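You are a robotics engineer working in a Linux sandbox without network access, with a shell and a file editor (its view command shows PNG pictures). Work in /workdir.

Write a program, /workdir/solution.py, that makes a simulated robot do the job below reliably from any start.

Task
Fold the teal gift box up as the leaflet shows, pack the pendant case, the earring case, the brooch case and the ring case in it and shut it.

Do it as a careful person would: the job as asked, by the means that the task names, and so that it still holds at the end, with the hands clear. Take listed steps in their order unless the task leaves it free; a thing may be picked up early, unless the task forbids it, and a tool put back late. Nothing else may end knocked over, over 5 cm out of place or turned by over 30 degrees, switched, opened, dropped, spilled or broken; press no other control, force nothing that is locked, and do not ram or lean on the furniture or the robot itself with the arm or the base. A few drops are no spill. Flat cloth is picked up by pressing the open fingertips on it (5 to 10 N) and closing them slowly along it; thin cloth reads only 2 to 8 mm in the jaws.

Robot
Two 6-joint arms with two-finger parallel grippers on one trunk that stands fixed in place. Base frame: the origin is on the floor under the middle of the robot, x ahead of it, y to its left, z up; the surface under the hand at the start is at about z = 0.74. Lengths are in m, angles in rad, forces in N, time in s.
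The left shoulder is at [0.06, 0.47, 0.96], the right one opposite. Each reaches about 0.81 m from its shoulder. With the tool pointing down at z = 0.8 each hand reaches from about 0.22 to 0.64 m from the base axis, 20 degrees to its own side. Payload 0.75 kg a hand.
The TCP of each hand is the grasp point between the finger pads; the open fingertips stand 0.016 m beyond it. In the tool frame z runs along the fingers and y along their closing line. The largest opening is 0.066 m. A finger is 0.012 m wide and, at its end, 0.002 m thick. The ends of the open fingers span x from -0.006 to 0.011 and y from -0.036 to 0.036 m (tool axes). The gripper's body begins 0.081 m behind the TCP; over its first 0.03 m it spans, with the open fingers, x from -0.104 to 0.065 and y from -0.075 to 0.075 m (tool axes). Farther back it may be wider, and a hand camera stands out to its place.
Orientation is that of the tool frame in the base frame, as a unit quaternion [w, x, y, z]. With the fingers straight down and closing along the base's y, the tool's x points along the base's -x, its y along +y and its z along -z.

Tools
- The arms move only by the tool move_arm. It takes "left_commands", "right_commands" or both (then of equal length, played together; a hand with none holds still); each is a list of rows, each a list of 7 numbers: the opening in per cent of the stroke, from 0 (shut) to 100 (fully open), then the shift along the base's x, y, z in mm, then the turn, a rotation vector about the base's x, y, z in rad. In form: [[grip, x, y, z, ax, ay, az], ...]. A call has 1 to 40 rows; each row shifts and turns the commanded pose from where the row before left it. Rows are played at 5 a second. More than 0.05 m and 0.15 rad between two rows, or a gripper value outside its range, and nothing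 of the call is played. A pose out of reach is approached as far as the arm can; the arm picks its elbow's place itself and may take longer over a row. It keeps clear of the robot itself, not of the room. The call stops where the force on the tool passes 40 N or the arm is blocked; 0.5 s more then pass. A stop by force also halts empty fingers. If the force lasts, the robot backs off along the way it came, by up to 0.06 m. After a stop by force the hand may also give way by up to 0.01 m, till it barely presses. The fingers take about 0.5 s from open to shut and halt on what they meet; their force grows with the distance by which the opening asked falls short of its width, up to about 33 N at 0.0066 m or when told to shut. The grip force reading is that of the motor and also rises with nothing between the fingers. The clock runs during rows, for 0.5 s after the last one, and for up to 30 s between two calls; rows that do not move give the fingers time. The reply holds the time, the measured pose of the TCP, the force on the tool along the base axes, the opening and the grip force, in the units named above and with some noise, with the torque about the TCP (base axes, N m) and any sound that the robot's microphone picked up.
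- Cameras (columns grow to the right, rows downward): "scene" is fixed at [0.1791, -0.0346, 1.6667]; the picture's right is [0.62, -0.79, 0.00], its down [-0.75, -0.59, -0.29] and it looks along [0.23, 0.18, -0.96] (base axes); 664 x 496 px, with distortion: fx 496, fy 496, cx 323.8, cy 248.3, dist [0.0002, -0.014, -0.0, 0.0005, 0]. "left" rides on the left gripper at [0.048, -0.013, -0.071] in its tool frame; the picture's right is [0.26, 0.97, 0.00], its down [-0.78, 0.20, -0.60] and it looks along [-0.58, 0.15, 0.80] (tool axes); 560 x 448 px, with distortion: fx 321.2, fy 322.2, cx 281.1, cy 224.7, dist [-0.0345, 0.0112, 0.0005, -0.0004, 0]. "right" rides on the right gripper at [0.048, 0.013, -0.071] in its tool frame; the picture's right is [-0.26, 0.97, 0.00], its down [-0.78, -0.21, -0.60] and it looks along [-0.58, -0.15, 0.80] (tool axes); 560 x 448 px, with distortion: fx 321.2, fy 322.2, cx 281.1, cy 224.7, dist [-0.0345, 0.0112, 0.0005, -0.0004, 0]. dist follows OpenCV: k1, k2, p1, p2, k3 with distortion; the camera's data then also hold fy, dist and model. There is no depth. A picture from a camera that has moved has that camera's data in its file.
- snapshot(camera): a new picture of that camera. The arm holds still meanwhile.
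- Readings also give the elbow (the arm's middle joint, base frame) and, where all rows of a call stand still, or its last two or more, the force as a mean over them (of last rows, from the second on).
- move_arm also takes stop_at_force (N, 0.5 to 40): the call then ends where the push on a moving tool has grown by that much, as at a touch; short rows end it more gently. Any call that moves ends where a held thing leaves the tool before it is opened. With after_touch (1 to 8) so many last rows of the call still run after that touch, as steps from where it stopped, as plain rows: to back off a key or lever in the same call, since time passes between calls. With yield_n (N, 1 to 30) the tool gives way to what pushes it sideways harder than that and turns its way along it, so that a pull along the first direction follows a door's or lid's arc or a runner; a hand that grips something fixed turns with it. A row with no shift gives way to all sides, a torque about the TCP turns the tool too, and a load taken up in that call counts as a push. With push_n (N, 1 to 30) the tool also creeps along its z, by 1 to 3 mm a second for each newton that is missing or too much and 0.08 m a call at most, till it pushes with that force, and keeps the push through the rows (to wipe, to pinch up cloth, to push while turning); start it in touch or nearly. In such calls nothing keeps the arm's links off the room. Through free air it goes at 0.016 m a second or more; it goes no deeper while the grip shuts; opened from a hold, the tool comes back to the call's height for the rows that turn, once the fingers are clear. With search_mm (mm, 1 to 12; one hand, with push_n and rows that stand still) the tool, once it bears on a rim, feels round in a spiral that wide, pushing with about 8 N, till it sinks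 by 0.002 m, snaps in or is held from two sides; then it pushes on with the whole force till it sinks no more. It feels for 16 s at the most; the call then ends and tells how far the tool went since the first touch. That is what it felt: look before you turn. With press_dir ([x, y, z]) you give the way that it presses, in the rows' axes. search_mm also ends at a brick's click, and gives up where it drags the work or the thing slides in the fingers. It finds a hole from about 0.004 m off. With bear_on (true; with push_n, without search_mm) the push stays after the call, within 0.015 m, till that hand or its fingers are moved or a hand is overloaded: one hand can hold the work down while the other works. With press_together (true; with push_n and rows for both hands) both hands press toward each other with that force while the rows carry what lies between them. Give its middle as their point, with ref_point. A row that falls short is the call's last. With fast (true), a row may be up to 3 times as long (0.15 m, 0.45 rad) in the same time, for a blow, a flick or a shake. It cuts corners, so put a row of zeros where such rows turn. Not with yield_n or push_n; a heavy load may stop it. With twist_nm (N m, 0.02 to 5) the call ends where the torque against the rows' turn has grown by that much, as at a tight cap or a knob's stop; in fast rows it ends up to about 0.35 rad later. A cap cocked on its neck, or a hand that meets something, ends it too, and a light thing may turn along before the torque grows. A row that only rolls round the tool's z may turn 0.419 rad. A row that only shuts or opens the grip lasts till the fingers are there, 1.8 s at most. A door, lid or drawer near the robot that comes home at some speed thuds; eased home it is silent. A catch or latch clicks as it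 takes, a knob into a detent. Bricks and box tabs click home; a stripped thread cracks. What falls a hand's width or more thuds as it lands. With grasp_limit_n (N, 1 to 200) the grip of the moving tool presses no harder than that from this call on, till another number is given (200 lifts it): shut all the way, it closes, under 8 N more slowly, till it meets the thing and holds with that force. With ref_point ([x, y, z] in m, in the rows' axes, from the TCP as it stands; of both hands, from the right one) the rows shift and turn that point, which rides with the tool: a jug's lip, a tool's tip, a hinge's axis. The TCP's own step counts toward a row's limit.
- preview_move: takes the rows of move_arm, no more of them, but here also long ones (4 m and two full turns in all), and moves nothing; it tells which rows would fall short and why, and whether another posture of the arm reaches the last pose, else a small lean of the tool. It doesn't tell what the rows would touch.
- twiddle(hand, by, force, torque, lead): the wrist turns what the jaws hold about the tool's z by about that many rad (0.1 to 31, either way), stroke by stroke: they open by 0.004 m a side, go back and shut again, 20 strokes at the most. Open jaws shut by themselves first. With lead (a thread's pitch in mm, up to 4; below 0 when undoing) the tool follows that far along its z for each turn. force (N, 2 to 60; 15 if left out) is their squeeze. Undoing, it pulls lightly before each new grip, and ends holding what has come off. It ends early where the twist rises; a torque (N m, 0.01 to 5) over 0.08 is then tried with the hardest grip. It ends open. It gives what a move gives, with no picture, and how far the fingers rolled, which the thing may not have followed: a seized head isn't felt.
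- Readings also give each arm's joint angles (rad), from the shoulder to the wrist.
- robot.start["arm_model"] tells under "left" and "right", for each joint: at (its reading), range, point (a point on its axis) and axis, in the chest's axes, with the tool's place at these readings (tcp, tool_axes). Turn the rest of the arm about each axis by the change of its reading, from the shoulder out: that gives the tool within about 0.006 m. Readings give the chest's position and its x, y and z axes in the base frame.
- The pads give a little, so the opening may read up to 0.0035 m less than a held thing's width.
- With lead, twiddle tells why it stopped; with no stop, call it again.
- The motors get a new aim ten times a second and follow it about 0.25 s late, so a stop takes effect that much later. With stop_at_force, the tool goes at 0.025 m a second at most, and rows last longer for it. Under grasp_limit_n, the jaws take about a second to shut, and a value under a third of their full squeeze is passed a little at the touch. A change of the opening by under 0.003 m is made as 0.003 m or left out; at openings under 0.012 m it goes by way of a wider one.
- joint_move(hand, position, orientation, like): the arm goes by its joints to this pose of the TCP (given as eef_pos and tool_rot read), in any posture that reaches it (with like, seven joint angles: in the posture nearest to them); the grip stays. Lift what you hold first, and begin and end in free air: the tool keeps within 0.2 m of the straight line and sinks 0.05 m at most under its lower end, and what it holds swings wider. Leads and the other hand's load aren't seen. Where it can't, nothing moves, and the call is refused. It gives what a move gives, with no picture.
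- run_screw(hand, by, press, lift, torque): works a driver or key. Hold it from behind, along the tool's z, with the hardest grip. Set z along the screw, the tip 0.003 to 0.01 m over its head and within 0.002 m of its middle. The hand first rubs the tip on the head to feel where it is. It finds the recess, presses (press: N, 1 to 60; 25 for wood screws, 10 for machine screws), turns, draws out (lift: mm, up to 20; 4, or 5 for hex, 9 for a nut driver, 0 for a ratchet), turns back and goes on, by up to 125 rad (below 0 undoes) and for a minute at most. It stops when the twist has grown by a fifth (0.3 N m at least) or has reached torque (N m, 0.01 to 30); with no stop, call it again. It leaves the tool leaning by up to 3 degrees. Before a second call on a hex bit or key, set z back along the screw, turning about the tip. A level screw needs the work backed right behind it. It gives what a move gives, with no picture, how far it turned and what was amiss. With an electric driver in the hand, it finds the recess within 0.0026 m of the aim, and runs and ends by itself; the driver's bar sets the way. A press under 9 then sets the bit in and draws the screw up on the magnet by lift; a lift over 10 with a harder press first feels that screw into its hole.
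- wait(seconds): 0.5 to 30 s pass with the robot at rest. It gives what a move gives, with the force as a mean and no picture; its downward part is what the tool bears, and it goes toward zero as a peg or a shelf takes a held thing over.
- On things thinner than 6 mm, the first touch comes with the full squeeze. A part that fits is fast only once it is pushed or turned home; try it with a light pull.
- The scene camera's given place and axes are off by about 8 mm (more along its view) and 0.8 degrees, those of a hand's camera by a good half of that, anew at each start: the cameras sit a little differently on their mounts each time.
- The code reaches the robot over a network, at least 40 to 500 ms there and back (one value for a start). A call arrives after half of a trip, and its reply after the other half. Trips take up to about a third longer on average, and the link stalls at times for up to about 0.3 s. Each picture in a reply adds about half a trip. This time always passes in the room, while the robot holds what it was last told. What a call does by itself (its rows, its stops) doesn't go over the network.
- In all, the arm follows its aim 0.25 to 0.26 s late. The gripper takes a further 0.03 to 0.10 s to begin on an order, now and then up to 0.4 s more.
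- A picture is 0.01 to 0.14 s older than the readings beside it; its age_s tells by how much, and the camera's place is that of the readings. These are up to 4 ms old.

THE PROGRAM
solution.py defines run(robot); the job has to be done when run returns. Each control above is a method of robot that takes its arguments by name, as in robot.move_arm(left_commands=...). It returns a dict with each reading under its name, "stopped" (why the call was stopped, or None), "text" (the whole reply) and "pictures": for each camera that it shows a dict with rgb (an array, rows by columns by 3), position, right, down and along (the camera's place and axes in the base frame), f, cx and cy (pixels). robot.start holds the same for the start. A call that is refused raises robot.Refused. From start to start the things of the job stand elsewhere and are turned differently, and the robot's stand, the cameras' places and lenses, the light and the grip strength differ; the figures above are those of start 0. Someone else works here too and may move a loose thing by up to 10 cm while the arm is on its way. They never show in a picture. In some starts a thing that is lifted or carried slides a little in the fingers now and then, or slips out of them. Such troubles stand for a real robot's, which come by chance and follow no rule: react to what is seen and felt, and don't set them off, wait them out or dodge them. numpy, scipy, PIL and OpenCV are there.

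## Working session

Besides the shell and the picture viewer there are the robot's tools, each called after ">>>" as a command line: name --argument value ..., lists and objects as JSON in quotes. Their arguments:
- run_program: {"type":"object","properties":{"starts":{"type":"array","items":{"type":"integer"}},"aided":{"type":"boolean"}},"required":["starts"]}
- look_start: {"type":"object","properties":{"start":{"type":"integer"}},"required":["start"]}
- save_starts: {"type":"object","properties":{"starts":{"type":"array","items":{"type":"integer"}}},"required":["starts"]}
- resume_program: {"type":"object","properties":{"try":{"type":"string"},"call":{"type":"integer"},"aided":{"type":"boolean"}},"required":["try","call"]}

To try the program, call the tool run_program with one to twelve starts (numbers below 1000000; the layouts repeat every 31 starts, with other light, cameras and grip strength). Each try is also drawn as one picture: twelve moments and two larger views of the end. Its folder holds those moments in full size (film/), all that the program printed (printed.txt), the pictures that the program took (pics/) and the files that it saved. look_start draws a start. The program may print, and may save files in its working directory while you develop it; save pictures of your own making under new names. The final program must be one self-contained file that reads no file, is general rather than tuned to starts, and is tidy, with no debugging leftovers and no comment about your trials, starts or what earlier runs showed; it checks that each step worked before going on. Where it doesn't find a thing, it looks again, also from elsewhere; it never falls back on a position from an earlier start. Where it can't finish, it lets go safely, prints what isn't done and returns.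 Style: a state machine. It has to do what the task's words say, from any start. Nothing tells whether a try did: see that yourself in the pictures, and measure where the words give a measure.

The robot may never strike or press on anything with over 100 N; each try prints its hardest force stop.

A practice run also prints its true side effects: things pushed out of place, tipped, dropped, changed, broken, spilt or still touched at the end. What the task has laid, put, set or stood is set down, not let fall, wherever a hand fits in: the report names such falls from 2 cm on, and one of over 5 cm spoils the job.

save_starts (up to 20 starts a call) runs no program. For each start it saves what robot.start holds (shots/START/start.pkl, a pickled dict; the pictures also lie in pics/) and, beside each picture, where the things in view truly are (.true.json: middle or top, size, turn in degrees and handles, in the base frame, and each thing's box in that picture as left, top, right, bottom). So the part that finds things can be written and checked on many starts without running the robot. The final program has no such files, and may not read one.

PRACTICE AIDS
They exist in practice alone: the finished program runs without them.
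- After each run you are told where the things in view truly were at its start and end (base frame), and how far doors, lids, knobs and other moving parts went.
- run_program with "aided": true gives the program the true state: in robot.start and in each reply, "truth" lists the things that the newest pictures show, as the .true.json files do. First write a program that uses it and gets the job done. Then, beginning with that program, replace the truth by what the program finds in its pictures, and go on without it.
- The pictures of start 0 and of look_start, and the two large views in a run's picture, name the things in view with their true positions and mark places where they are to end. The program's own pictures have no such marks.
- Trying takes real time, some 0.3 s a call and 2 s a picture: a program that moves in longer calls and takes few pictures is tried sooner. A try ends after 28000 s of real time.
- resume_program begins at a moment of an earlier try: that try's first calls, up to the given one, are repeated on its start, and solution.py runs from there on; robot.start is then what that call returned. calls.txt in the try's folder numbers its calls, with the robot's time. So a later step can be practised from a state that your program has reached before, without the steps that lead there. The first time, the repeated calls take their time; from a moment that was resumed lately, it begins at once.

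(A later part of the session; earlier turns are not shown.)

```bash
cd /workdir && cat src/c_motion.py && cat ex.py && cat e19.py
```

```text
# ---------------------------------------------------------------- moving and looking

class Trouble(Exception):
    """Something went wrong that the current step cannot put right."""


def tool_pose(point, along, across, at=TIP):
    """The pose that puts the tool's point `at` here, fingers along one direction and closing along another."""
    z = unit(along)
    y = unit(np.asarray(across, float) - z * (z @ across))
    rot = np.c_[np.cross(y, z), y, z]
    return frame(rot, np.asarray(point, float) - rot @ at)


def lean_and_spin(pose):
    """An orientation as a spin about the vertical from DOWN, and then a lean (a rotation vector)."""
    axis = np.cross(-EZ, pose[:3, 2])
    lean = axis / max(np.linalg.norm(axis), 1e-9) * np.arccos(np.clip(-pose[2, 2], -1, 1))
    spun = turn(-lean) @ pose[:3, :3] @ DOWN
    return lean, np.arctan2(spun[1, 0], spun[0, 0])


NO_PUSH = np.zeros(3)
Key = namedtuple("Key", "pose opening push angles", defaults=(NO_PUSH, None))


class Hand:
    """One arm: its readings, and the lead its command needs to overcome the joints' sag and friction."""

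    PLAY = np.array([2.5, 10.0, 7.0, 3.0, 5.0, 4.0]) * 1e-3
    STIFFNESS = np.array([175.0, 320.0, 480.0, 80.0, 200.0, 50.0])

    def __init__(self, side, chain):
        self.side, self.chain = side, chain
        self.q = self.goal = self.command = self.force = None
        self.width = self.opening = STROKE
        self.heading, self.push = np.zeros(6), NO_PUSH
        self.trims = np.zeros((2, 6))

    def read(self, reply):
        w, x, y, z = reply[self.side + "_tool_rot"]
        q = self.chain.joints(frame(Rotation.from_quat([x, y, z, w]).as_matrix(), reply[self.side + "_eef_pos"]))
        rounded = np.delete(reply[self.side + "_joint angles"], 2)
        self.q = q if abs(q - rounded).max() < 0.01 else rounded
        self.width, self.force = reply[self.side + "_gripper_width"], np.array(reply[self.side + "_ft_force"])

    def lead(self):
        load = self.chain.weight_torques(self.goal)[0] * 1e-3
        sag = np.array([0, -3e-3 - 2.8 * load, -5.5e-3, 0, 0, 0])
        trim = self.trims[0] + (self.heading + 1) / 2 * (self.trims[1] - self.trims[0])
        tool, axes, points = self.chain.links(self.goal)
        bent = np.cross(axes, carry(tool, TIP) - points) @ self.push / self.STIFFNESS
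        return sag + self.heading * (self.PLAY + (0, 1.3 * load, 0, 0, 0, 0)) + trim + bent

    def row(self, goal, opening, push=NO_PUSH):
        """The row of move_arm that takes the joints to this goal, the fingertips pushing with this force."""
        self.heading = np.clip(self.heading + (goal - self.goal) / 0.002, -1, 1)
        self.goal, self.opening, self.push, before = goal, opening, push, self.command
        self.command = self.chain.pose(goal + self.lead())
        return np.r_[np.clip(100 * opening / STROKE, 0, 100), (self.command - before)[:3, 3] / MM,
                     rotvec_of(self.command[:3, :3] @ before[:3, :3].T)]

    def learn(self):
        """After a free move: put the miss of each joint down to its friction, and head for the goal."""
        miss = self.goal - self.q
        for way, trim in zip((-1, 1), self.trims):
            trim += np.where(self.heading * way > 0.9, np.clip(miss, -0.012, 0.012), 0)
        self.trims = np.clip(self.trims, -0.025, 0.025)
        self.heading = np.where(abs(miss) > 0.0008, np.sign(miss), self.heading)


class Rig:
    """Both arms and the cameras. Poses here are true ones, as far as the belief knows the arms' errors."""

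    ROW_SHIFT, ROW_TURN = 0.025, 0.095

    def __init__(self, robot):
        self.robot, self.belief, self.room = robot, Belief(), Room()
        self.hands = {side: Hand(side, chain) for side, chain in self.belief.chains.items()}
        self.read(robot.start)

    def read(self, reply):
        for hand in self.hands.values():
            hand.read(reply)

    def pose(self, side):
        return self.belief.tool(side, self.hands[side].q)

    def aim(self, side):
        return self.belief.tool(side, self.hands[side].goal)

    def solve(self, side, pose):
        return self.hands[side].chain.joints(pose, self.belief[side])

    def anchor(self, side):
        """Make the arm's command known, by sending it to where it is."""
        hand = self.hands[side]
        hand.goal, hand.heading, hand.push = hand.q, np.zeros(6), NO_PUSH
        hand.command = hand.chain.pose(hand.goal + hand.lead())
        x, y, z, w = Rotation.from_matrix(hand.command[:3, :3]).as_quat().tolist()
        self.read(self.robot.joint_move(hand=side, position=hand.command[:3, 3].tolist(), orientation=[w, x, y, z],
                                        like=np.insert(hand.q, 2, 0).tolist()))

    def play(self, tracks, **options):
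        """Play lists of (joints, opening, push), one entry a row. Returns why it was stopped, if it was."""
        length = max(len(track) for track in tracks.values())
        rows = np.reshape([[self.hands[side].row(*track[min(i, len(track) - 1)]) for side, track in tracks.items()]
                           for i in range(length)], (length, len(tracks), 7))
        shifts, turns = (np.linalg.norm(part, axis=2).max(axis=1) for part in (rows[..., 1:4], rows[..., 4:]))
        parts = np.maximum(shifts // 48, turns // 0.145).astype(int) + 1
        rows[..., 1:] /= parts[:, None, None]
        rows = np.repeat(rows, parts, axis=0)
        for first in range(0, len(rows), 40):
            reply = self.robot.move_arm(**{side + "_commands": rows[first:first + 40, i].tolist()
                                           for i, side in enumerate(tracks)}, **options)
            self.read(reply)
            if reply["stopped"] or "out of reach" in reply["text"]:
                for side in tracks:
                    self.anchor(side)
                return reply["stopped"] or "out of reach"
        return None

    def track(self, side, waypoints, speed=0.12, start=None):
        """Rows along straight lines through poses or keys."""
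        hand, step, rows = self.hands[side], min(0.2 * speed, self.ROW_SHIFT), []
        last = start or Key(self.aim(side), hand.opening, hand.push)
        for waypoint in waypoints:
            key = waypoint if isinstance(waypoint, Key) else Key(waypoint, last.opening)
            distance, angle = gap(last.pose, key.pose)
            count = int(np.ceil(max(distance / step, angle / min(8 * step, self.ROW_TURN), key.opening != last.opening,
                                    np.linalg.norm(key.push - last.push) / 3) - 1e-3))
            for share in np.arange(1, count + 1) / max(count, 1):
                q = self.solve(side, between(last.pose, key.pose, share))
                if hand.chain.room(q) < -0.1:
                    raise Trouble(f"the {side} hand cannot reach {key.pose[:3, 3].round(3)}")
                rows.append((q, last.opening + share * (key.opening - last.opening),
                             last.push + share * (key.push - last.push)))
            last = key
        return rows

    def move(self, side, *waypoints, speed=0.12, **options):
        return self.play({side: self.track(side, waypoints, speed)}, **options)

    def glide(self, side, start, end):
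        """Joints along a straight line between two poses, the hand spinning the way that its wrist allows."""
        (lean_a, spin_a), (lean_b, spin_b) = lean_and_spin(start), lean_and_spin(end)
        for spin in sorted(wrap(spin_b - spin_a) + np.array([0, -2, 2]) * np.pi, key=abs):
            angle = np.hypot(spin, np.linalg.norm(lean_b - lean_a))
            count = int(max(gap(start, end)[0] / self.ROW_SHIFT, angle / self.ROW_TURN)) + 1
            path = [self.solve(side, frame(turn(lean_a + share * (lean_b - lean_a)) @ turn((spin_a + share * spin) * EZ)
                                           @ DOWN, start[:3, 3] + share * (end - start)[:3, 3]))
                    for share in np.linspace(0, 1, count + 1)]
            if min(map(self.hands[side].chain.room, path)) > -0.1 and abs(np.diff(path, axis=0)).max() < 0.6:
                return path[1:]
        return None

    def route(self, side, pose, opening=None, height=0.10, approach=(0, 0, 0)):
        """Rows that rise, cross over at a safe height and come down to a pose."""
        hand, over = self.hands[side], shifted(pose, -np.asarray(approach))
        opening = hand.opening if opening is None else opening
        start, end = (shifted(p, EZ * max(0, TABLE_Z + height - p[2, 3])) for p in (self.aim(side), over))
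        path = self.glide(side, start, end)
        if path is None:
            middle = hand.chain.pose(np.array([hand.goal[0], 0.2, 1.5, 0, np.pi - 1.7, 0]))
            legs = self.glide(side, start, middle), self.glide(side, middle, end)
            if None in legs:
                raise Trouble(f"the {side} hand finds no way to {pose[:3, 3].round(3)}")
            path = legs[0] + legs[1]
        return (self.track(side, [start]) + [(q, opening) for q in path]
                + self.track(side, [over, pose], start=Key(end, opening)))

    def travel(self, side, pose, opening=None, **way):
        stopped = self.play({side: self.route(side, pose, opening, **way)})
        if stopped:
            raise Trouble(f"the {side} arm was stopped on its way: {stopped}")

    def settle(self, side, tolerance=0.7 * MM, tries=3):
        """In free air: correct what friction has left between the tool and its aim."""
        hand = self.hands[side]
        for _ in range(tries):
            if gap(self.pose(side), self.aim(side))[0] < tolerance:
                break
            hand.learn()
            self.play({side: [(hand.goal, hand.opening)]})

    def grip(self, side, opening, **options):
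        """Move the fingers alone. Returns the width they come to."""
        hand = self.hands[side]
        self.play({side: [(hand.goal, opening, hand.push)]}, **options)
        return hand.width

    def picture(self, camera, reply=None):
        reply = reply or self.robot.snapshot(camera=camera)
        return Picture(camera, reply["pictures"][camera], {side: hand.q for side, hand in self.hands.items()},
                       {side: hand.width for side, hand in self.hands.items()})
def bp(rig, x, y, z): return carry(rig.belief.box(), np.array([x, y, z]) * MM)
def bv(rig, *v): return rig.belief.box()[:3, :3] @ np.array(v, float)
def tot(r): return '%d/%d' % tuple(np.sum(list(r.values()), 0)) if r else 'FAIL'
def shot(rig, cam, tag):
    p = rig.picture(cam); cv2.imwrite('s_%s.png' % tag, p.rgb[..., ::-1].clip(0, 255).astype(np.uint8)); return p
def sync(rig):
    for k in SHORT:
        t = rig.robot.truth.get('teal gift box ' + k)
        if t: rig.belief.guess(MINE.get(k, k), t['now'] * DEG, 3 * DEG)
def bstate(rig):
    B = rig.belief
    return 'box %.0f %.0f y%.1f ' % tuple(B['place'] * (1000, 1000, 1 / DEG)) + ' '.join('%s %.0f~%.0f' % (v, B.angle(MINE.get(k, k)) / DEG, B.spread(MINE.get(k, k))[0] / DEG) for k, v in SHORT.items() if abs(B.angle(MINE.get(k, k))) > 2 * DEG)
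_look = look
def look(rig, camera, *a, **k):
    r = _look(rig, camera, *a, **k); overlay(rig, rig.latest, 'o%03d' % rig.robot.n)
    say('%3d  look' % rig.robot.n, camera[0], tot(r), bstate(rig), '|', tstate(rig)); return r
def begin(rig):
    B = rig.belief; R = rig.robot
    P = {c: rig.picture(c, R.start) for c in R.start['pictures']}
    pl, sc = find_blank(B, P.values()); B.guess('place', pl, [0.02, 0.02, 0.06])
    say([B.fit_tips(P[h]) for h in ('left', 'right')], [tot(B.try_fit(P[c])) for c in ('left', 'scene', 'right')])
    for s in ('left', 'right'): rig.anchor(s)
    for s in ('right', 'left'):
        for _ in survey(rig, s, 5): pass
def both(rig, P, keys, speed, N=20, **o):
    t = rig.track(P.side, on_box(rig, keys), speed); hs = OTHER[P.side]; h = rig.hands[hs]
    return rig.play({P.side: t, hs: [(h.goal, 0.0, -N * EZ - 0.6 * r[2] * (1, 1, 0)) for r in t]}, **o)
def seeroom(rig):
    park(rig, 'left', 'right'); look(rig, 'scene'); rig.room.tray = np.array(rig.robot.truth['order tray']['centre'][:2]); rig.room.see(rig.belief, rig.latest)
def arrange(rig, strokes, touched, spots=()):
    t = time.process_time()
    P = plan(rig, strokes, touched, spots, may_turn=bool(standing_walls(rig.belief.angles())))
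    say('plan %.1fs' % (time.process_time() - t), P and (P.side, [float(np.round(a, 3)) for a in P.stroke.make.args[-4:] if not isinstance(a, str)], P.hold and P.hold.poses[0][:3, 3] * 1000, len(P.way), P.way and P.way[-1] * (1000, 1000, 1 / DEG)))
    haul(rig, P.way); return P
def spots_at(xs, ys): return [(0.0, np.array([x, y, 3]) * MM) for x in xs for y in ys]
def lift1(rig, c, us=(0, -35, 35), F=12):
    B = rig.belief; A = B.angles()
    P = arrange(rig, choices(partial(lift_keys, c), A, u=millimetres(*us, best=us[0]), pitch=degrees(0, -15, 15, -30, 30, cost=0.01), flip=FLIPS), [n for n in PANELS if abs(A.get(n, 0)) < 5 * DEG])
    K = P.stroke.make(B.angles()); s = P.side
    make_way(rig, s, B.box() @ K[0].pose); reach_for(rig, s, K[0])
    follow(rig, s, K[1:5], 0.025)
    rig.grip(s, 0.0, grasp_limit_n=F); st(rig, s, 'shut')
    follow(rig, s, [k._replace(opening=0.0) for k in K[5:11]], 0.025); st(rig, s, 'up')
    rig.hands[s].opening = rig.hands[s].width
    follow(rig, s, K[11:], 0.04, grasp_limit_n=200)
    B.loosen("place", [6 * MM, 6 * MM, 0.03]); B.guess(c, set_after(50 * DEG), 8 * DEG); look(rig, s, [c])
def sweep(rig, cs, spots, end=172 * DEG, us=(0, -30, 30), touched=(), N=15):
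    B = rig.belief; A = B.angles(); c = cs[0]
    P = arrange(rig, choices(partial(sweep_keys, cs, end), A, u=millimetres(*us, best=us[0]), lean=degrees(22, 32, best=28), pitch=degrees(0, -15, 15, -30, 30, cost=0.006), flip=FLIPS), [*cs, *touched], spots)
    s = P.side; press(rig, OTHER[s], P.hold, N); st(rig, OTHER[s], 'hold')
    reach_for(rig, s, P.stroke.keys[0]); sync(rig); K = P.stroke.make(B.angles()); n = len(K)
    follow(rig, s, K[1:2]); rig.settle(s); st(rig, s, 'down')
    for part in (K[2:6], K[6:n - 3], K[n - 3:]):
        both(rig, P, part, 0.04, N); st(rig, s, 'to %.0f' % (part[-1].angles[c] / DEG))
    back = [k._replace(push=NO_PUSH) for k in K[:1:-1] if k.angles[c] > set_after(end) - 20 * DEG]
    both(rig, P, back, 0.08, N); st(rig, s, 'back')
    rig.move(s, shifted(rig.aim(s), 0.05 * EZ)); B.guess(c, set_after(end), 8 * DEG); B.loosen('place', [2 * MM, 2 * MM, 0.01]); sync(rig); look(rig, s, [c]); sync(rig)
    unpress(rig, OTHER[s])
def fold_ear(rig, c, spots, F=12):
    B = rig.belief; A = B.angles()
    P = arrange(rig, choices(partial(ear_keys, c), A, pitch=degrees(0, -15, 15), flip=FLIPS), [c, PANELS[c].parent], spots)
    s = P.side; press(rig, OTHER[s], P.hold, 10)
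    reach_for(rig, s, P.stroke.keys[0]); K = P.stroke.make(B.angles())
    follow(rig, s, K[:2]); rig.grip(s, 0.0, grasp_limit_n=F); st(rig, s, 'pinch')
    for part in (K[2:6], K[6:11], K[11:]):
        follow(rig, s, [k._replace(opening=0.0) for k in part], 0.06); st(rig, s, 'to %.0f' % (part[-1].angles[c] / DEG))
    back = [k._replace(opening=0.0) for k in K[::-1] if k.angles[c] > 80 * DEG]
    follow(rig, s, back, 0.08); rig.grip(s, 0.02, grasp_limit_n=200); st(rig, s, 'back')
    rig.move(s, shifted(rig.aim(s), 0.04 * EZ)); B.guess(c, 80 * DEG, 8 * DEG); B.loosen(PANELS[c].parent, 3 * DEG); B.loosen('place', [3 * MM, 3 * MM, 0.02]); sync(rig); look(rig, s, [c]); sync(rig)
    unpress(rig, OTHER[s])
RN = ('fr', 'top', 'in', 'Ls', 'Rs', 'LF', 'RF')
def roll(rig, N=18):
    B = rig.belief; A = B.angles()
    P = arrange(rig, choices(roll_keys, A, u=millimetres(0), lean=degrees(15, 25, 35, best=30), pitch=degrees(0, -15, 15, cost=0.008), flip=FLIPS), ROLL, spots_at((0, -25, 25), (48,)))
    s = P.side; press(rig, OTHER[s], P.hold, N)
    reach_for(rig, s, P.stroke.keys[0]); sync(rig); K = P.stroke.make(B.angles()); n = len(K)
    for part in (K[1:6], K[6:9], K[9:11], K[11:13], K[13:15], K[15:17], K[17:19], K[19:]):
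        both(rig, P, part, 0.04, N); st(rig, s, 'to %s' % [round(part[-1].angles[c] / DEG) for c in ROLL], names=RN)
    rig.grip(s, 0.0); st(rig, s, 'pinch', names=RN); shot(rig, s, 'pinch')
    rig.move(s, Key(rig.aim(s), 0.0)); rig.grip(s, 0.03); st(rig, s, 'open', names=RN)
    rig.move(s, shifted(rig.aim(s), 0.08 * EZ)); B.loosen('place', [3 * MM, 3 * MM, 0.02]); sync(rig); look(rig, s)
    unpress(rig, OTHER[s])
LN = ('bk', 'lid', 'Lw', 'Rw', 'flap', 'LB', 'RB', 'fr', 'top')
TOP = lambda xs: [(0.0, np.array([x, -63, 44]) * MM) for x in xs]
DRY = lambda: os.getcwd() == '/tmp/dry'
def raise_back(rig):
    B = rig.belief; A = B.angles()
    S = choices(back_keys, A, wing={'left wing': 0, 'right wing': 0}, along=millimetres(155, 170, best=170), lean=degrees(0, 15), share={0.3: 0.05, 0.5: 0}, flip=FLIPS)
    P = arrange(rig, S, ['left wing', 'right wing'], TOP((0, -60, 60)))
    s = P.side; N = 22; press(rig, OTHER[s], P.hold, N)
    reach_for(rig, s, P.stroke.keys[0]); K = P.stroke.make(B.angles())
    follow(rig, s, K[:2]); rig.grip(s, 0.0, grasp_limit_n=8); st(rig, s, 'pinch', names=LN)
    follow(rig, s, [k._replace(opening=0.0) for k in K[2:]], 0.06); st(rig, s, 'up', names=LN)
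    follow(rig, s, [k._replace(opening=0.0) for k in K[::-1] if k.angles['back'] > 35 * DEG], 0.08); rig.grip(s, 0.026, grasp_limit_n=200); st(rig, s, 'back', names=LN)
    rig.move(s, rig.aim(s) @ frame(None, (0, 0, -0.04))); B.guess('back', 36 * DEG, 0.1); sync(rig); look(rig, s)
    unpress(rig, OTHER[s]); park(rig, 'left', 'right'); look(rig, 'scene'); sync(rig)
def close(rig):
    global holds_on
    B = rig.belief; A = B.angles(); keep = holds_on
    holds_on = lambda spots, stages: [Stroke(partial(pressing, spot, 40 * DEG, h * DEG, spin * DEG), stages[0], cost) for (cost, spot), h, spin in product(spots, (-90,), (0, 180))]
    up = np.r_[np.linspace((A['back'], A['lid']), (90 * DEG, 10 * DEG), 6), np.linspace((90 * DEG, 20 * DEG), (90 * DEG, 48 * DEG), 4)]
    S = choices(partial(lid_keys, np.r_[up, [(SQUARE, SQUARE)]]), A, u=millimetres(0, -30, 30), lean=degrees(20, 30, best=25), pitch=degrees(0, -15, 15, -30, 30, cost=0.006), flip=FLIPS)
    P = arrange(rig, S, ['lid', 'flap'], TOP((0, -30, 30))); s = P.side; o = OTHER[s]; holds_on = keep
    def lk(*st): return lid_keys(np.array(st) * DEG, *P.stroke.make.args[1:], B.angles())
    H = P.hold.poses[0]
    rear = carry(H, np.r_[finger_hull(1, 0)[:4], finger_hull(-1, 0)[:4]]); rear = rear[rear[:, 1].argmax()]
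    def tk(y, z, f=0): return Key(shifted(H, (0, y * MM - rear[1], z * MM - rear[2])), 0.0, f * EY)
    press(rig, o, P.hold, 22); st(rig, o, 'hold', names=LN)
    K = coming_to(lk(*up / DEG), 22 * MM * EY); rig.travel(s, B.box() @ K[0].pose, 0.0, height=0.17)
    follow(rig, s, K[1:], 0.05); st(rig, s, 'to 48', names=LN)
    rig.move(o, rig.aim(o)); follow(rig, o, [tk(-62, 58), tk(-92, 74)]); st(rig, s, 'left', names=LN)
    follow(rig, s, lk((90, 60), (90, 69)), 0.04); st(rig, s, 'to 70', names=LN); checkpoint(rig, 'k70')
    for y, z, f in ((-74, 73, 0), (-64, 69, 3), (-53, 65, 6)):
        follow(rig, o, [tk(y, z, f)], 0.03); st(rig, o, 'tuck', at=carry(inverse(H), rear), names=LN)
    for l, y, z in ((73, -53, 57), (77, -54, 52.5), (81, -56, 52.5)):
        rig.play({s: rig.track(s, on_box(rig, [k._replace(push=2 * k.push) for k in lk((90, l))]), 0.03), o: rig.track(o, on_box(rig, [tk(y, z, 6)]), 0.03)}); st(rig, s, 'to %d' % l, names=LN); st(rig, o, 'tuck', at=carry(inverse(H), rear), names=LN)
    follow(rig, o, [tk(-70, 58), tk(-110, 85)]); st(rig, s, 'left', names=LN)
    low = lk((90, 90))[0]
    follow(rig, s, [low._replace(push=-8 * EZ)], 0.03); st(rig, s, '90', names=LN)
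    follow(rig, s, [low._replace(push=-15 * EZ)]); st(rig, s, 'press', names=LN); checkpoint(rig, 'shut')
    rig.move(s, rig.aim(s), shifted(rig.aim(s), 0.01 * EZ), speed=0.02); st(rig, s, 'up', names=LN)
    rig.move(s, shifted(rig.aim(s), 0.03 * EZ)); st(rig, s, 'up', names=LN)
    rig.read(rig.robot.wait(seconds=20)); shot(rig, o, 'end'); st(rig, s, 'later', names=LN)
def test(rig):
    restore(rig, '/workdir/runs/038_start14/ck_right_wing.pkl')
    lift1(rig, 'flap', us=(0, -15, 15)); sync(rig)
    sweep(rig, ('flap',), spots_at((0, -30, 30), (120, 140)), end=105 * DEG, us=(0, -15, 15), N=12); checkpoint(rig, 'flap')
    raise_back(rig); checkpoint(rig, 'back')
    close(rig)
```

```bash
cd /workdir && cat src/e_strokes.py src/f_acts.py
```

```text
# ---------------------------------------------------------------- strokes
# A fold frame is a crease's own: x out along the unfolded panel, y toward its inner face, z along the hinge.
# A hand in it leans outward by `lean` and along the hinge by `pitch`; `flip` turns it half round.

LENGTH = {"side": 40.1 * MM, "wing": 32.2 * MM, "flap": 31.5 * MM, "inner": 39.4 * MM, "front": 41.6 * MM,
          "lid": 124.8 * MM}
ROLL = ("front", "top", "inner")
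SQUARE = np.pi / 2
FORK = 0.03                                # the opening at which one finger works alone
OUTER, INNER = 1, -1


def length_of(crease):
    return LENGTH[crease.split()[-1]]


def fold_frame(crease, angles):
    panel = PANELS[crease]
    own = frame(np.c_[np.cross(EZ, panel.axis), EZ, panel.axis], panel.pivot)
    return panel_frames(np.eye(4), angles)[panel.parent] @ own


def radial(angle):
    return np.array([np.cos(angle), np.sin(angle), 0.0])


def edge_at(length, angle, u):
    """Where the back of a panel ends, in its fold frame."""
    return length * radial(angle) + CARD / 2 * radial(angle - SQUARE) + u * EZ


def fork(point, opening, finger, lean, pitch, flip):
    """A pose that closes across the hinge, with the outer or the inner fingertip at a point."""
    across = np.array([np.cos(lean), -np.sin(lean), 0])
    along = -np.cos(pitch) * np.array([np.sin(lean), np.cos(lean), 0]) - np.sin(pitch) * EZ
    pose = tool_pose(point, along, flip * across, TIP + flip * finger * opening / 2 * EY)
    return shifted(pose, 5 * MM * abs(pose[1, 0]) * EY)


def behind(hinge, angle, length, overlap, u, opening, finger, lean, pitch, flip):
    """A pose in which one finger touches the back of a panel, reaching this far over its edge."""
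    way = max(angle, SQUARE)
    point = hinge + edge_at(length, angle, u) - overlap * radial(way)
    pose = fork((point[0], max(point[1], 0.0), point[2]), opening, finger, lean, pitch, flip)
    spots, out = carry(pose, finger_points(flip * finger, opening)) - hinge, radial(way - SQUARE)
    past_edge = (length - spots @ radial(angle)) / max(out @ radial(angle), 1e-6)
    past_back = (spots @ radial(angle + SQUARE) + CARD / 2) / max(-out @ radial(angle + SQUARE), 1e-6)
    return shifted(pose, np.minimum(past_edge, past_back).max() * out)


def coming_to(keys, aside, height=0.025):
    """The keys, after two more that come down beside the first and then close in on it."""
    first = keys[0]._replace(pose=shifted(keys[0].pose, aside), push=NO_PUSH)
    return [first._replace(pose=shifted(first.pose, -height * first.pose[:3, 2])), first] + keys


def lift_keys(crease, u, pitch, flip, angles, end=50 * DEG, force=20.0):
    """One finger stands on the blank, the other takes a flat panel by its edge; tilting the hand raises the edge."""
    length, base = length_of(crease), fold_frame(crease, angles)
    stand = np.array([-min(0.02, STROKE - length - 5 * MM), CARD / 2, u])

    def key(angle, spare=0.0, height=0.0, push=0.0):
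        reach = edge_at(length, angle, u) + 0.5 * MM * radial(angle + SQUARE) - stand
        width = min(np.linalg.norm(reach) + spare, STROKE)
        pose = fork(stand + height * EY, width, INNER, -np.arctan2(reach[1], reach[0]), pitch, flip)
        return Key(base @ pose, width, -push * EZ, {**angles, crease: angle})

    return ([key(0, 4.5 * MM, 30 * MM), key(0, 4.5 * MM, 6 * MM), key(0, 4.5 * MM), key(0, 4.5 * MM, push=force),
             key(0, push=force)] + [key(angle, push=force) for angle in np.linspace(0, end, 7)[1:]]
            + [key(end, STROKE, push=0.7 * force), key(end, STROKE), key(end, STROKE, 30 * MM)])


def last_hinge(creases, angles):
    """The hinge of the last of some panels in a row and its angle, in the fold frame of the first."""
    hinge = (inverse(fold_frame(creases[0], angles)) @ fold_frame(creases[-1], angles))[:3, 3] * (1, 1, 0)
    return hinge, sum(angles[name] for name in creases)


def sweep_keys(creases, end, u, lean, pitch, flip, angles):
    """The outer finger gets behind the raised edge of a row of panels and carries the first round to the end angle."""
    length, start, base, keys = length_of(creases[-1]), angles[creases[0]], fold_frame(creases[0], angles), []
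    for turned in np.linspace(0, end - start, int((end - start) / (11 * DEG)) + 2):
        load = min(1, turned / (15 * DEG))
        state = {**angles, creases[0]: start + turned, **{name: angles[name] + 7 * DEG * load for name in creases[1:]}}
        hinge, angle = last_hinge(creases, state)
        pose = behind(hinge, angle, length, 0.27 * length, u, FORK, OUTER, lean, pitch, flip)
        keys.append(Key(base @ pose, FORK, base[:3, :3] @ radial(max(angle, 50 * DEG) + SQUARE) * 5 * load, state))
    return coming_to(keys, 8 * MM * base[:3, 0])


def ear_keys(ear, pitch, flip, angles, end=160 * DEG):
    """The fingers take an ear by its faces from above, and turn it about its hinge."""
    base = fold_frame(ear, angles)
    up = np.sign(base[2, 2]) * EZ
    height = carry(inverse(base), PANELS[PANELS[ear].parent].pivot) * EZ + 23 * MM * up

    def key(angle, over=0.0):
        along = -np.cos(pitch) * up - np.sin(pitch) * radial(angle)
        pose = tool_pose(0.032 * radial(angle) + height + over * up, along, flip * radial(angle + SQUARE))
        return Key(base @ pose, 0.026, angles={**angles, ear: angle})

    return [key(angles[ear], 0.035)] + [key(angle) for angle in np.linspace(angles[ear], end, 13)]


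def roll_keys(u, lean, pitch, flip, angles):
    """The inner finger stands the front up, carries its top over and folds the inner wall down to the outer finger."""
    base, keys = fold_frame("front", angles), []
    start = np.array([angles[name] for name in ROLL])
    raised = np.maximum((SQUARE, *(start[1:] + 4 * DEG)), start)
    over = np.array([SQUARE, SQUARE, max(start[2], 12 * DEG)])
    down = np.full(3, SQUARE)
    for a, b, forces, reaches in ((start, raised, (0, 4), (27, 27)), (raised, over, (6, 8), (27, 27)),
                                  (over, down, (10, 10), (27, 27))):
        for share in np.linspace(0, 1, 4 if a is start else 8)[bool(keys):]:
            state = {**angles, **dict(zip(ROLL, a + share * (b - a)))}
            (hinge, angle), tilt = last_hinge(ROLL, state), lean * (1 - share * (b is down))
            force, reach = (low + share * (high - low) for low, high in (forces, np.multiply(reaches, MM)))
            width = (CARD / 2 - (hinge + edge_at(reach, angle, 0))[0]) / np.cos(tilt)
            width = width if b is down else 0.04
            push = force * radial(np.clip(angle, 110 * DEG, 180 * DEG) + SQUARE)
            pose = behind(hinge, angle, LENGTH["inner"], LENGTH["inner"] - reach, u, width, INNER, tilt, pitch, flip)
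            keys.append(Key(base @ pose, width, base[:3, :3] @ push, state))
    return coming_to(keys, 12 * MM * base[:3, 0])


def wall_keys(wall, u, pitch, flip, angles):
    """The fingers come down over a standing wall, to take it by its faces."""
    base, angle = fold_frame(wall, angles), angles[wall]
    middle = 3.4 * MM * (wall == "front") * radial(angle + SQUARE) + u * EZ
    return [Key(base @ fork(middle + (length_of(wall) + over) * radial(angle), 0.0, OUTER, SQUARE - angle, pitch, flip),
                FORK, angles=angles) for over in (0.02, -0.02)]


def choices(make, angles, **options):
    """A stroke for each combination of these options, each given as {value: cost}."""
    return [Stroke(partial(make, *(value for value, _ in combination)), angles, sum(cost for _, cost in combination))
            for combination in product(*(option.items() for option in options.values()))]


def degrees(*values, best=0, cost=0.003):
    return {value * DEG: abs(value - best) * cost for value in values}


def millimetres(*values, best=0, cost=0.001):
    return {value * MM: abs(value - best) * cost for value in values}


FLIPS = {1: 0.0, -1: 0.0}


def back_keys(wing, along, lean, share, flip, angles, end=91 * DEG):
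    """The fingers take a standing wing by its faces, and raise the lid and the back wall by it."""
    spot = PANELS[wing].pivot * (1, 0, 1) + along * EY + 14 * MM * np.cross(EZ, PANELS[wing].axis)

    def key(angle, over=0.0):
        state = {**angles, "back": angle}
        face = panel_frames(np.eye(4), state)[wing]
        rot = turn((lean + share * (angle - angles["back"])) * EX) @ turn(8 * DEG * PANELS[wing].axis)
        return Key(tool_pose(carry(face, spot) + over * rot @ EZ, rot @ -EZ, flip * rot @ EX), 0.026, angles=state)

    return [key(angles["back"], 0.04)] + [key(angle) for angle in np.linspace(angles["back"], end, 10)]


def lid_keys(stages, u, lean, pitch, flip, angles):
    """The shut fingers get behind the lid and carry it through these (back wall, lid) angles."""
    base, keys = fold_frame("back", angles), []
    for back, lid in stages:
        state = {**angles, "back": back, "lid": lid}
        pose = behind(*last_hinge(("back", "lid"), state), LENGTH["lid"], 0.045, u, 0.0, INNER, lean, pitch, flip)
        keys.append(Key(base @ pose, 0.0, base[:3, :3] @ radial(back + lid + SQUARE) * 3, state))
    return keys


# ---------------------------------------------------------------- looking at the box

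SIGHT = {"left": unit([-0.72, 0.15, 0.68]), "right": unit([-0.72, -0.15, 0.68])}    # clear of the fingers, tool axes
LENS = np.array([0.048, 0.0, -0.071])


def view_poses(rig, side, target, distances, leans=(0, 25, 45)):
    """(pose, joints) from which this hand's camera sees a point, with room all round the hand."""
    chain, found = rig.hands[side].chain, []
    card = carry(rig.belief.box(), card_points(rig.belief.angles()))
    home = np.arctan2(*(chain.shoulder - target)[1::-1])
    for distance, lean, veer, spin in product(distances, leans, (0, -60, 60), range(0, 360, 60)):
        if lean or not veer:
            rot = (turn((home + veer * DEG) * EZ) @ turn(lean * DEG * EY) @ turn(spin * DEG * EZ) @ turn(40 * DEG * EY)
                   @ DOWN)
            pose = frame(rot, target - rot @ (LENS + distance * SIGHT[side]))
            q = chain.joints(pose)
            corners = hand_corners(pose, STROKE)
            if (chain.room(q) > 0.15 and corners[:, 2].min() > TABLE_Z + 0.06 and rig.room.hand_fits(corners - 0.02 * EX)
                    and clearance(pose, STROKE, card, card) > 0.015):
                found.append((pose, q))
    return found


def parking(side):
    sign = 1 if side == "left" else -1
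    return frame(turn(-sign * 0.3 * EZ) @ DOWN, (0.32, sign * 0.42, TABLE_Z + 0.17))


def park(rig, *sides):
    tracks = {side: rig.route(side, parking(side)) for side in sides if gap(rig.aim(side), parking(side))[0] > 0.01}
    if tracks:
        rig.play(tracks)


def make_way(rig, side, *poses):
    """Park the other hand if it is near any of these poses or the way there."""
    other, path = OTHER[side], [rig.aim(side), *poses]
    spots = [between(a, b, share) for a, b in zip(path, path[1:]) for share in (0.33, 0.67, 1)]
    swept = np.concatenate([hand_balls(shifted(spot, z * EZ), STROKE) for spot in spots for z in (0, 0.08)])
    if balls_apart(swept, hand_balls(rig.aim(other), STROKE)) < 0.04:
        park(rig, other)


def look(rig, camera, creases=()):
    """Take a picture and bring the box's estimate up to date. Returns the edge counts, or None if it is not seen."""
    belief, picture = rig.belief, rig.picture(camera)
    counts = belief.try_fit(picture)
    for reach in ((0.025, 15 * DEG), (0.125, 45 * DEG)):
        if counts is None:
            mean, cov = belief.mean.copy(), belief.cov.copy()
            belief.search([picture], reach, creases)
            counts = belief.try_fit(picture)
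            if counts is None:
                belief.mean, belief.cov = mean, cov
    rig.latest = picture
    return counts


def survey(rig, side, count):
    """Look at the blank from postures as unlike as can be, which shows the arm's own errors."""
    views = view_poses(rig, side, rig.belief.box()[:3, 3], (0.22, 0.30))
    taken = [rig.hands[side].q]
    chosen = []
    for _ in range(min(count, len(views))):
        pose, q = max(views, key=lambda view: min(np.linalg.norm((view[1] - q) * (2, 2, 2, 1, 1.5, 0.6)) for q in taken))
        taken.append(q)
        chosen.append((pose, q))
    while chosen:
        pose, _ = chosen.pop(int(np.argmin([abs(q - rig.hands[side].q).max() for _, q in chosen])))
        make_way(rig, side, pose)
        rig.travel(side, pose, STROKE, height=0.11)
        look(rig, side)
        yield


# ---------------------------------------------------------------- folding

def set_after(angle):
    """The angle that a crease springs back to after it was bent this far."""
    return max(0.0, 0.6 * (angle - 14 * DEG))


def on_box(rig, keys):
    box = rig.belief.box()
    return [Key(box @ key.pose, key.opening, box[:3, :3] @ key.push) for key in keys]


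def follow(rig, side, keys, speed=0.05, **options):
    return rig.move(side, *on_box(rig, keys), speed=speed, **options)


def reach_for(rig, side, key):
    """Bring a hand to the first key of a stroke, and take a look from there."""
    pose = rig.belief.box() @ key.pose
    rig.travel(side, pose, key.opening)
    look(rig, side)


def press(rig, side, hold, force):
    """Put the shut fingers on the blank and bear down on it."""
    pose = rig.belief.box() @ hold.poses[0]
    make_way(rig, side, pose)
    rig.travel(side, shifted(pose, 10 * MM * EZ), 0.0, approach=-0.03 * EZ)
    rig.move(side, pose, Key(pose, 0.0, -force * EZ), speed=0.03)
    rig.belief.loosen("place", [3 * MM, 3 * MM, 0.01])


def unpress(rig, side):
    rig.move(side, rig.aim(side), shifted(rig.aim(side), 0.06 * EZ))
    rig.belief.loosen("place", [2 * MM, 2 * MM, 0.01])


def standing_walls(angles):
    walls = [name for name in ("left side", "right side") if 60 * DEG < angles[name] < 110 * DEG]
    return walls + ["front"] if angles["inner"] > 75 * DEG else walls


def haul(rig, way):
    """Slide the box through these places: by a standing wall if it has one, else under the pressing fingers."""
    belief = rig.belief
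    while way:
        angles, boxes = belief.angles(), placed([belief["place"], *way])
        walls = standing_walls(angles)
        grips = [grip for wall in walls
                 for grip in choices(partial(wall_keys, wall), angles, u=millimetres(0, -30, 30),
                                     pitch=degrees(0, -25, 25, -45, 45), flip=FLIPS) if grip.is_clear([wall, *ROLL])]
        grips = grips or holds_on([(0.0, np.array([0, y, CARD])) for y in (0, -0.045, 0.045)], [angles])
        options = []
        for grip, side in product(grips, SIDES):
            ease, chain = grip.ease(rig, side, boxes), rig.hands[side].chain
            steady = np.r_[True, abs(np.diff(chain.joints(boxes @ grip.poses[-1]), axis=0)).max(axis=1) < 1]
            span = np.cumprod(np.isfinite(ease) & steady).sum()
            options.append((span, ease[:span].min(initial=1), side, grip))
        span, _, side, grip = max(options, key=lambda option: option[:2])
        if span < 2:
            raise Trouble("no hand can slide the box")
        make_way(rig, side, *(boxes[:span] @ grip.poses[-1]))
        if walls:
            reach_for(rig, side, grip.keys[0])
            keys = grip.make(belief.angles())
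            follow(rig, side, keys)
            rig.grip(side, 0.0, grasp_limit_n=15)
            rig.move(side, *[shifted(box @ keys[-1].pose, MM * EZ) for box in boxes[1:span]], speed=0.06)
            rig.grip(side, FORK, grasp_limit_n=200)
            belief.guess("place", way[span - 2], [4 * MM, 4 * MM, 0.04])
            follow(rig, side, keys[:1], 0.1)
        else:
            press(rig, side, grip, 6.0)
            rig.move(side, *[Key(box @ grip.poses[0], 0.0, -6 * EZ) for box in boxes[1:span]], speed=0.05)
            belief.guess("place", way[span - 2], [8 * MM, 8 * MM, 0.06])
            unpress(rig, side)
        look(rig, side)
        way = way[span - 1:]
```

```bash
cd /workdir && cat src/d_plan.py dev.py
```

```text
# ---------------------------------------------------------------- room for the hands and the box

class Hull:
    """A convex piece of the hand as half-spaces, with points along its edges."""

    def __init__(self, corners):
        hull = ConvexHull(corners)
        planes = np.unique(hull.equations.round(6), axis=0)
        self.normals, self.offsets = planes[:, :3], -planes[:, 3]
        on = abs(corners @ self.normals.T - self.offsets) < 1e-5
        self.points = np.concatenate([
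            np.linspace(corners[i], corners[j], int(np.linalg.norm(corners[i] - corners[j]) / (2 * MM)) + 2)
            for i, j in combinations(hull.vertices, 2) if (on[i] & on[j]).sum() >= 2])

    def distance(self, points):
        return (points @ self.normals.T - self.offsets).max(axis=-1)


FINGERS = {s: Hull(finger_hull(s, 0.0)) for s in (1, -1)}
PALM_HULLS = [Hull(part) for part in PALM]
# The hand as balls (x, y, z, radius); those of the fingers move apart with them.
PALM_BALLS = np.array([(0, y, -92, 40) for y in (-50, 0, 50)] + [(0, 0, z, 42) for z in (-140, -190)]
                      + [(-78, 0, -107, 40), (46, 0, -82, 32)]) * MM
FINGER_BALLS = np.array([(4, 2, 6, 11), (2, 7, -14, 18), (0, 14, -45, 27)]) * MM
BODY_X, BODY_Z = 0.188, 0.855              # the robot's own platform reaches this far and this high
SIDES = ("left", "right")
OTHER = {"left": "right", "right": "left"}


def finger_points(finger, opening):
    return FINGERS[finger].points + finger * opening / 2 * EY


def hand_balls(pose, opening):
    balls = np.concatenate([PALM_BALLS] + [(FINGER_BALLS + (0, opening / 2, 0, 0)) * (1, s, 1, 1) for s in (1, -1)])
    return np.c_[carry(pose, balls[:, :3]), balls[:, 3]]


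def balls_apart(a, b):
    """The least gap between two sets of balls; b may be a stack of such sets."""
    gaps = cdist(a[:, :3], b.reshape(-1, 4)[:, :3]) - a[:, 3:] - b.reshape(-1, 4)[:, 3]
    return gaps.min(axis=0).reshape(b.shape[:-1]).min(axis=-1)


def hand_corners(pose, opening):
    return carry(pose, np.concatenate(PALM + [finger_hull(s, opening)[:8] for s in (1, -1)]))


def card_points(angles, panels=PANELS):
    """Points all over these panels, in the box frame."""
    frames = panel_frames(np.eye(4), angles)
    return np.concatenate([np.empty((0, 3))] + [carry(frames[s.panel], s.cloud) for s in SOLIDS if s.panel in panels])


def clearance(pose, opening, for_palm, for_fingers):
    """The least gap from a hand's palm to one set of points on the card and from its fingers to another."""
    palm, fingers = (carry(inverse(pose), points) for points in (for_palm, for_fingers))
    palm, fingers = palm[palm[:, 2] < -0.05], fingers[(abs(fingers) < 0.08).all(axis=1)]
    gaps = [hull.distance(palm) for hull in PALM_HULLS]
    gaps += [hull.distance(fingers - s * opening / 2 * EY) for s, hull in FINGERS.items()]
    return np.concatenate(gaps).min(initial=0.02) - CARD / 2


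class Room:
    """Which of the table is bare, and how high the things on the rest of it may be."""

    CELL, CORNER, SHAPE = 5 * MM, np.array([0.0, -0.7]), (190, 300)
    TALL, BESIDE, LOW = 0.13, 0.05, 0.022
    NEAR_EDGE, FAR = 0.27, 0.6

    def __init__(self):
        self.cells = np.c_[np.indices(self.SHAPE).reshape(2, -1).T * self.CELL + self.CORNER,
                           np.full(np.prod(self.SHAPE), TABLE_Z)]
        self.bare = np.zeros(len(self.cells), bool)
        self.tray = None
        self.heights = self.distances = None

    def see(self, belief, picture):
        pose = belief.camera(picture)
        pixels, depth = picture.pixels(pose, self.cells)
        seen = (depth > 0.05) & picture.inside(pixels) & ~picture.at(belief.hidden_by_robot(picture, pose, 6), pixels)
        colour = np.log(picture.at(picture.rgb, pixels) + 4)
        tint = colour[:, ::2] - colour[:, 1:2]
        near_card = cKDTree(carry(belief.box(), card_points(belief.angles()))[:, :2]).query(
            self.cells[:, :2], distance_upper_bound=0.04)[0]
        wood = seen & (near_card > 0.01) & (near_card < 0.04) & (tint[:, 0] - tint[:, 1] > 0.3)
        if wood.sum() > 50:
            table = np.linalg.norm(tint - np.median(tint[wood], axis=0), axis=1) < 0.2
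            self.bare[seen] = (table | picture.at(picture.is_teal, pixels))[seen]
        self.bare |= near_card < 8 * MM
        self.measure()

    def measure(self):
        taken = ~self.bare & (self.cells[:, 0] > self.NEAR_EDGE)
        taken = cv2.morphologyEx(taken.reshape(self.SHAPE).astype(np.uint8), cv2.MORPH_OPEN, np.ones((4, 4), np.uint8))
        heights = taken * np.where(self.cells[:, 0] > self.FAR, self.TALL, self.BESIDE).reshape(self.SHAPE)
        if self.tray is not None:
            low = np.linalg.norm(self.cells[:, :2] - self.tray, axis=1) < 0.17
            heights = np.where(low.reshape(self.SHAPE), taken * self.LOW, heights)
        self.heights = cv2.dilate(heights, np.ones((5, 5), np.uint8))
        self.distances = cv2.distanceTransform(1 - taken, cv2.DIST_L2, 5) * self.CELL

    def at(self, grid, points):
        index = np.round((points[..., :2] - self.CORNER) / self.CELL).astype(int)
        return grid[np.clip(index[..., 0], 0, self.SHAPE[0] - 1), np.clip(index[..., 1], 0, self.SHAPE[1] - 1)]

    def hand_fits(self, corners):
        """Whether a hand with these corners (or each of many) is clear of the things around and of the robot."""
        height = self.at(self.heights, corners)
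        return (((corners[..., 2] > TABLE_Z + height + 0.01) | (height == 0))
                & ((corners[..., 0] > BODY_X) | (corners[..., 2] > BODY_Z))).all(axis=-1)


def spread_over(frames, points):
    """Points of the box frame, for each of many places of the box."""
    return points @ np.swapaxes(frames[:, :3, :3], 1, 2) + frames[:, None, :3, 3]


# ---------------------------------------------------------------- choosing a stroke, an arm and a place
# Strokes are given in the box frame, so that they follow the box when it is seen to have moved.

class Stroke:
    """One way to do a step: make(angles) gives its keys for the creases as they are."""

    def __init__(self, make, angles, cost=0.0):
        self.make, self.cost = make, cost
        keys = make(angles)
        self.keys = [keys[i] for i in np.unique(np.linspace(0, len(keys) - 1, 7).round().astype(int))]
        self.poses = np.array([key.pose for key in self.keys])
        self.corners = np.concatenate([hand_corners(key.pose, key.opening) for key in self.keys])
        self.balls = np.concatenate([hand_balls(key.pose, key.opening) for key in self.keys])

    def is_clear(self, touched):
        """Whether the hand keeps off the table and the card; the fingers may touch the named panels."""
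        rest = [name for name in PANELS if name not in touched]
        return all(hand_corners(key.pose, 0.0)[:8 * len(PALM), 2].min() > 0.015
                   and clearance(key.pose, key.opening, card_points(key.angles), card_points(key.angles, rest)) > 2 * MM
                   for key in self.keys)

    def ease(self, rig, side, boxes):
        """How well an arm can play the stroke with the box in each of these frames; -inf where it cannot."""
        chain = rig.hands[side].chain
        q = chain.joints(boxes[:, None] @ self.poses) - rig.belief[side][:6]
        room = chain.room(q).min(axis=1)
        able = (room > 0.08) & (abs(np.diff(q, axis=1)).max(axis=(1, 2), initial=0) < 1.5)
        able[able] = rig.room.hand_fits(spread_over(boxes[able], self.corners))
        return np.where(able, np.minimum(room, 0.4) - self.cost, -np.inf)


def pressing(spot, lean, heading, spin, angles):
    """The key at which the shut fingers stand on a spot of the box frame."""
    rot = turn(heading * EZ) @ turn(lean * EY) @ turn(spin * EZ) @ DOWN
    low = min(np.r_[finger_hull(1, 0)[:4], finger_hull(-1, 0)[:4]], key=lambda point: rot[2] @ point) if lean else TIP
    return [Key(frame(rot, spot - rot @ low), 0.0, angles=angles)]


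def holds_on(spots, stages):
    """Ways to press on one of these spots that keep clear of the card in all these stages of folding."""
    points = np.concatenate([card_points(angles) for angles in stages])
    points = points[points[:, 2] > min(spot[2] for _, spot in spots) + 3 * MM]
    tilts = [(0, 0)] + list(product((20, 40), range(0, 360, 30)))
    holds = [Stroke(partial(pressing, spot, lean * DEG, heading * DEG, spin * DEG), stages[0], lean / 300 + cost)
             for (cost, spot), (lean, heading), spin in product(spots, tilts, (0, 90, 180, 270))]
    return [hold for hold in holds if hold.corners[:8 * len(PALM), 2].min() > 0.015
            and clearance(hold.poses[0], 0.0, points, points) > 4 * MM]


Plan = namedtuple("Plan", "side stroke hold way")


class Places:
    """The places to which the box can be slid without touching anything, and the way to each."""

    STEP = np.array([0.015, 0.015, 10 * DEG])

    def __init__(self, rig, may_turn):
        now = rig.belief["place"]
        counts = [np.arange(np.ceil((low - at) / step), (high - at) / step)
                  for low, high, at, step in zip((0.27, -0.05), (0.56, 0.42), now, self.STEP)]
        counts = [np.union1d(steps, [0]) for steps in counts] + [np.arange(-19, 20) if may_turn else [0]]
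        cells = np.stack(np.meshgrid(*counts, indexing="ij"), axis=-1)
        self.places, here = now + cells * self.STEP, (cells == 0).all(axis=-1)
        points = card_points(rig.belief.angles())
        rim = np.concatenate([np.linspace(a, b, int(np.linalg.norm(b - a) / 0.015) + 1, endpoint=False)
                              for hull in [points[ConvexHull(points[:, :2]).vertices]]
                              for a, b in zip(hull, np.roll(hull, -1, axis=0))])
        rim = spread_over(placed(self.places.reshape(-1, 3)), rim)
        space = np.minimum(rig.room.at(rig.room.distances, rim), rim[..., 0] - BODY_X).min(axis=1).reshape(here.shape)
        free = space >= min(0.012, space[here][0])
        self.steps = np.where(here, 0.0, np.inf)
        for step in range(1, here.size):
            reached = binary_dilation(np.isfinite(self.steps), np.ones((3, 3, 3))) & free & np.isinf(self.steps)
            if not reached.any():
                break
            self.steps[reached] = step
        self.cells = np.argwhere(np.isfinite(self.steps))
        self.boxes = placed(self.places[tuple(self.cells.T)])
        self.costs = 0.03 * self.steps[tuple(self.cells.T)]

    def way(self, index):
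        cell, home, way = self.cells[index], np.argwhere(self.steps == 0)[0], []
        while self.steps[tuple(cell)] > 0:
            way.insert(0, self.places[tuple(cell)])
            nearer = self.cells[(abs(self.cells - cell).max(axis=1) == 1)
                                & (self.steps[tuple(self.cells.T)] < self.steps[tuple(cell)])]
            aim = cell + (home - cell) / self.steps[tuple(cell)]
            cell = min(nearer, key=lambda near: np.linalg.norm(near - aim))
        return way


def best_plan(rig, strokes, holds, boxes, costs):
    """(score, index of the place, side, stroke, hold) of the best way, with the box in one of these frames."""
    best = (-np.inf, 0, None, None, None)
    fit = holds and np.array([balls_apart(stroke.balls, np.array([hold.balls for hold in holds])) > 0.012
                              for stroke in strokes])
    for side in SIDES:
        ease = np.array([stroke.ease(rig, side, boxes) for stroke in strokes]) - costs
        places = np.argsort(-ease.max(axis=0))[:1500]
        places = places[np.isfinite(ease.max(axis=0)[places])]
        ease, chosen = ease[:, places], None
        if holds and len(places):
            holding = np.array([hold.ease(rig, OTHER[side], boxes[places]) for hold in holds])
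            chosen = [np.where(row[:, None], holding, -np.inf) for row in fit]
            ease = 0.6 * ease + 0.4 * np.array([table.max(axis=0) for table in chosen])
        if len(places) and ease.max() > best[0]:
            i, j = np.unravel_index(ease.argmax(), ease.shape)
            best = ease.max(), places[j], side, strokes[i], holds[chosen[i][:, j].argmax()] if holds else None
    return best


def plan(rig, strokes, touched, spots=(), may_move=True, may_turn=False):
    """The best stroke and hold, with the way along which the box is to be slid first if that is worth it."""
    strokes = [stroke for stroke in strokes if stroke.is_clear(touched)]
    holds = holds_on(spots, [key.angles for key in strokes[0].keys]) if strokes and spots else []
    if not strokes or (spots and not holds):
        return None
    score, _, *best = best_plan(rig, strokes, holds, rig.belief.box()[None], 0.0)
    if may_move and score < 0.05:
        places = Places(rig, may_turn)
        better, index, *there = best_plan(rig, strokes, holds, places.boxes, places.costs)
        if better > score + 0.06:
            return Plan(*there, places.way(index))
    return Plan(*best, []) if np.isfinite(score) else None


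# ======================================================= dev harness
import pickle, os, time
np.set_printoptions(precision=1, suppress=True, linewidth=220)
def say(*a):
    open('log.txt', 'a').write(' '.join(str(x) for x in a) + '\n')
SHORT = {'left side': 'Ls', 'right side': 'Rs', 'left front ear': 'LF', 'right front ear': 'RF', 'left back ear': 'LB', 'right back ear': 'RB',
         'front wall': 'fr', 'wall top': 'top', 'inner wall': 'in', 'back wall': 'bk', 'lid': 'lid', 'left lid wing': 'Lw', 'right lid wing': 'Rw', 'lid flap': 'flap'}
MINE = {'front wall': 'front', 'wall top': 'top', 'inner wall': 'inner', 'back wall': 'back', 'lid flap': 'flap', 'left lid wing': 'left wing', 'right lid wing': 'right wing'}
class Recorder:
    def __init__(s, robot):
        s.r = robot; s.start = robot.start; s.Refused = robot.Refused; s.n = 0; s.calls = []; s.truth = {}; s.fresh = set(); s.note(robot.start); s.last = robot.start
    def note(s, r):
        if r.get('truth'):
            t = r['truth']; t = t['things'] if isinstance(t, dict) else t
            s.fresh = {x['name'] for x in t}
            for x in t: s.truth[x['name']] = x
    def __getattr__(s, name):
        f = getattr(s.r, name)
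        def call(**kw):
            s.n += 1
            r = f(**kw); s.note(r)
            if 'clock' in r: s.last = r
            ex = [l for l in r['text'].split('\n') if not l.startswith(('stops so far', 'clock', 'left_', 'right_', 'chest', 'left joints', 'right joints'))]
            if name != 'snapshot' and (r.get('stopped') or ex): say('   !', s.n, name, r.get('stopped') or '', ex)
            s.calls.append((s.n, name, kw, {k: v for k, v in r.items() if k not in ('pictures', 'text')}))
            return r
        return call
def tstate(rig, names=None):
    R = rig.robot; o = []
    b = R.truth.get('teal gift box')
    if b: o.append('box %.0f %.0f %.0f y%.0f t%s%s' % (*np.array(b['centre']) * 1000, b['yaw'], b['tilt'], '' if 'teal gift box' in R.fresh else '?'))
    for k, v in SHORT.items():
        t = R.truth.get('teal gift box ' + k)
        if t and (abs(t['now']) > 0.4 if names is None else v in names): o.append('%s %.0f%s' % (v, t['now'], '' if 'teal gift box ' + k in R.fresh else '?'))
    return ' '.join(o)
def st(rig, side, tag='', at=None, names=None):
    h = rig.hands[side]; inv = inverse(rig.belief.box()); at = TIP if at is None else at
    p = carry(inv @ rig.pose(side), at) * 1000; a = carry(inv @ rig.aim(side), at) * 1000
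    say('%3d %s %s tip' % (rig.robot.n, tag, side[0]), p, 'miss', p - a, 'F', inv[:3, :3] @ h.force, 'w %.1f' % (h.width * 1000), 'g', rig.robot.last[side + '_gripper_force'], '|', tstate(rig, names))
def overlay(rig, p, name, scale=1):
    B = rig.belief
    im = np.ascontiguousarray(p.rgb[..., ::-1].clip(0, 255).astype(np.uint8)); im = cv2.resize(im, None, fx=scale, fy=scale, interpolation=cv2.INTER_CUBIC)
    px, ac, _, _ = B.box_edges(p, B.hidden_by_robot(p, B.camera(p), 7))
    if len(px):
        off, ok = p.falling_edges(p.teal, px, ac, np.full(len(px), 2.5), 4)
        for u, o, k in zip(px, off, ok): cv2.circle(im, tuple(np.round(((u + 0.5) * scale - 0.5) * 16).astype(int)), 12, (0, 255, 255) if k and abs(o) < 1.3 else (0, 0, 255), -1, shift=4)
    cv2.imwrite(name + '.png', im)
def checkpoint(rig, name, extra=None):
    B = rig.belief
    pickle.dump(dict(n=rig.robot.n, mean=B.mean, cov=B.cov, hands={s: {k: v for k, v in vars(h).items() if k != 'chain'} for s, h in rig.hands.items()}, truth=rig.robot.truth, room=vars(rig.room), extra=extra), open('ck_%s.pkl' % name, 'wb'))
    say('== checkpoint', name, 'call', rig.robot.n)
def restore(rig, path):
    c = pickle.load(open(path, 'rb')); rig.robot.n = c['n']; rig.belief.mean, rig.belief.cov = c['mean'], c['cov']
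    for s, h in rig.hands.items(): vars(h).update(c['hands'][s])
    rig.robot.truth = {**c['truth'], **rig.robot.truth}
    vars(rig.room).update(c.get('room', {}))
    return c['extra']
def run(robot):
    import traceback
    rig = Rig(Recorder(robot))
    try: test(rig)
    except Exception: say(traceback.format_exc()); print(traceback.format_exc()[-600:])
    pickle.dump(rig.robot.calls, open('calls.pkl', 'wb'))
```

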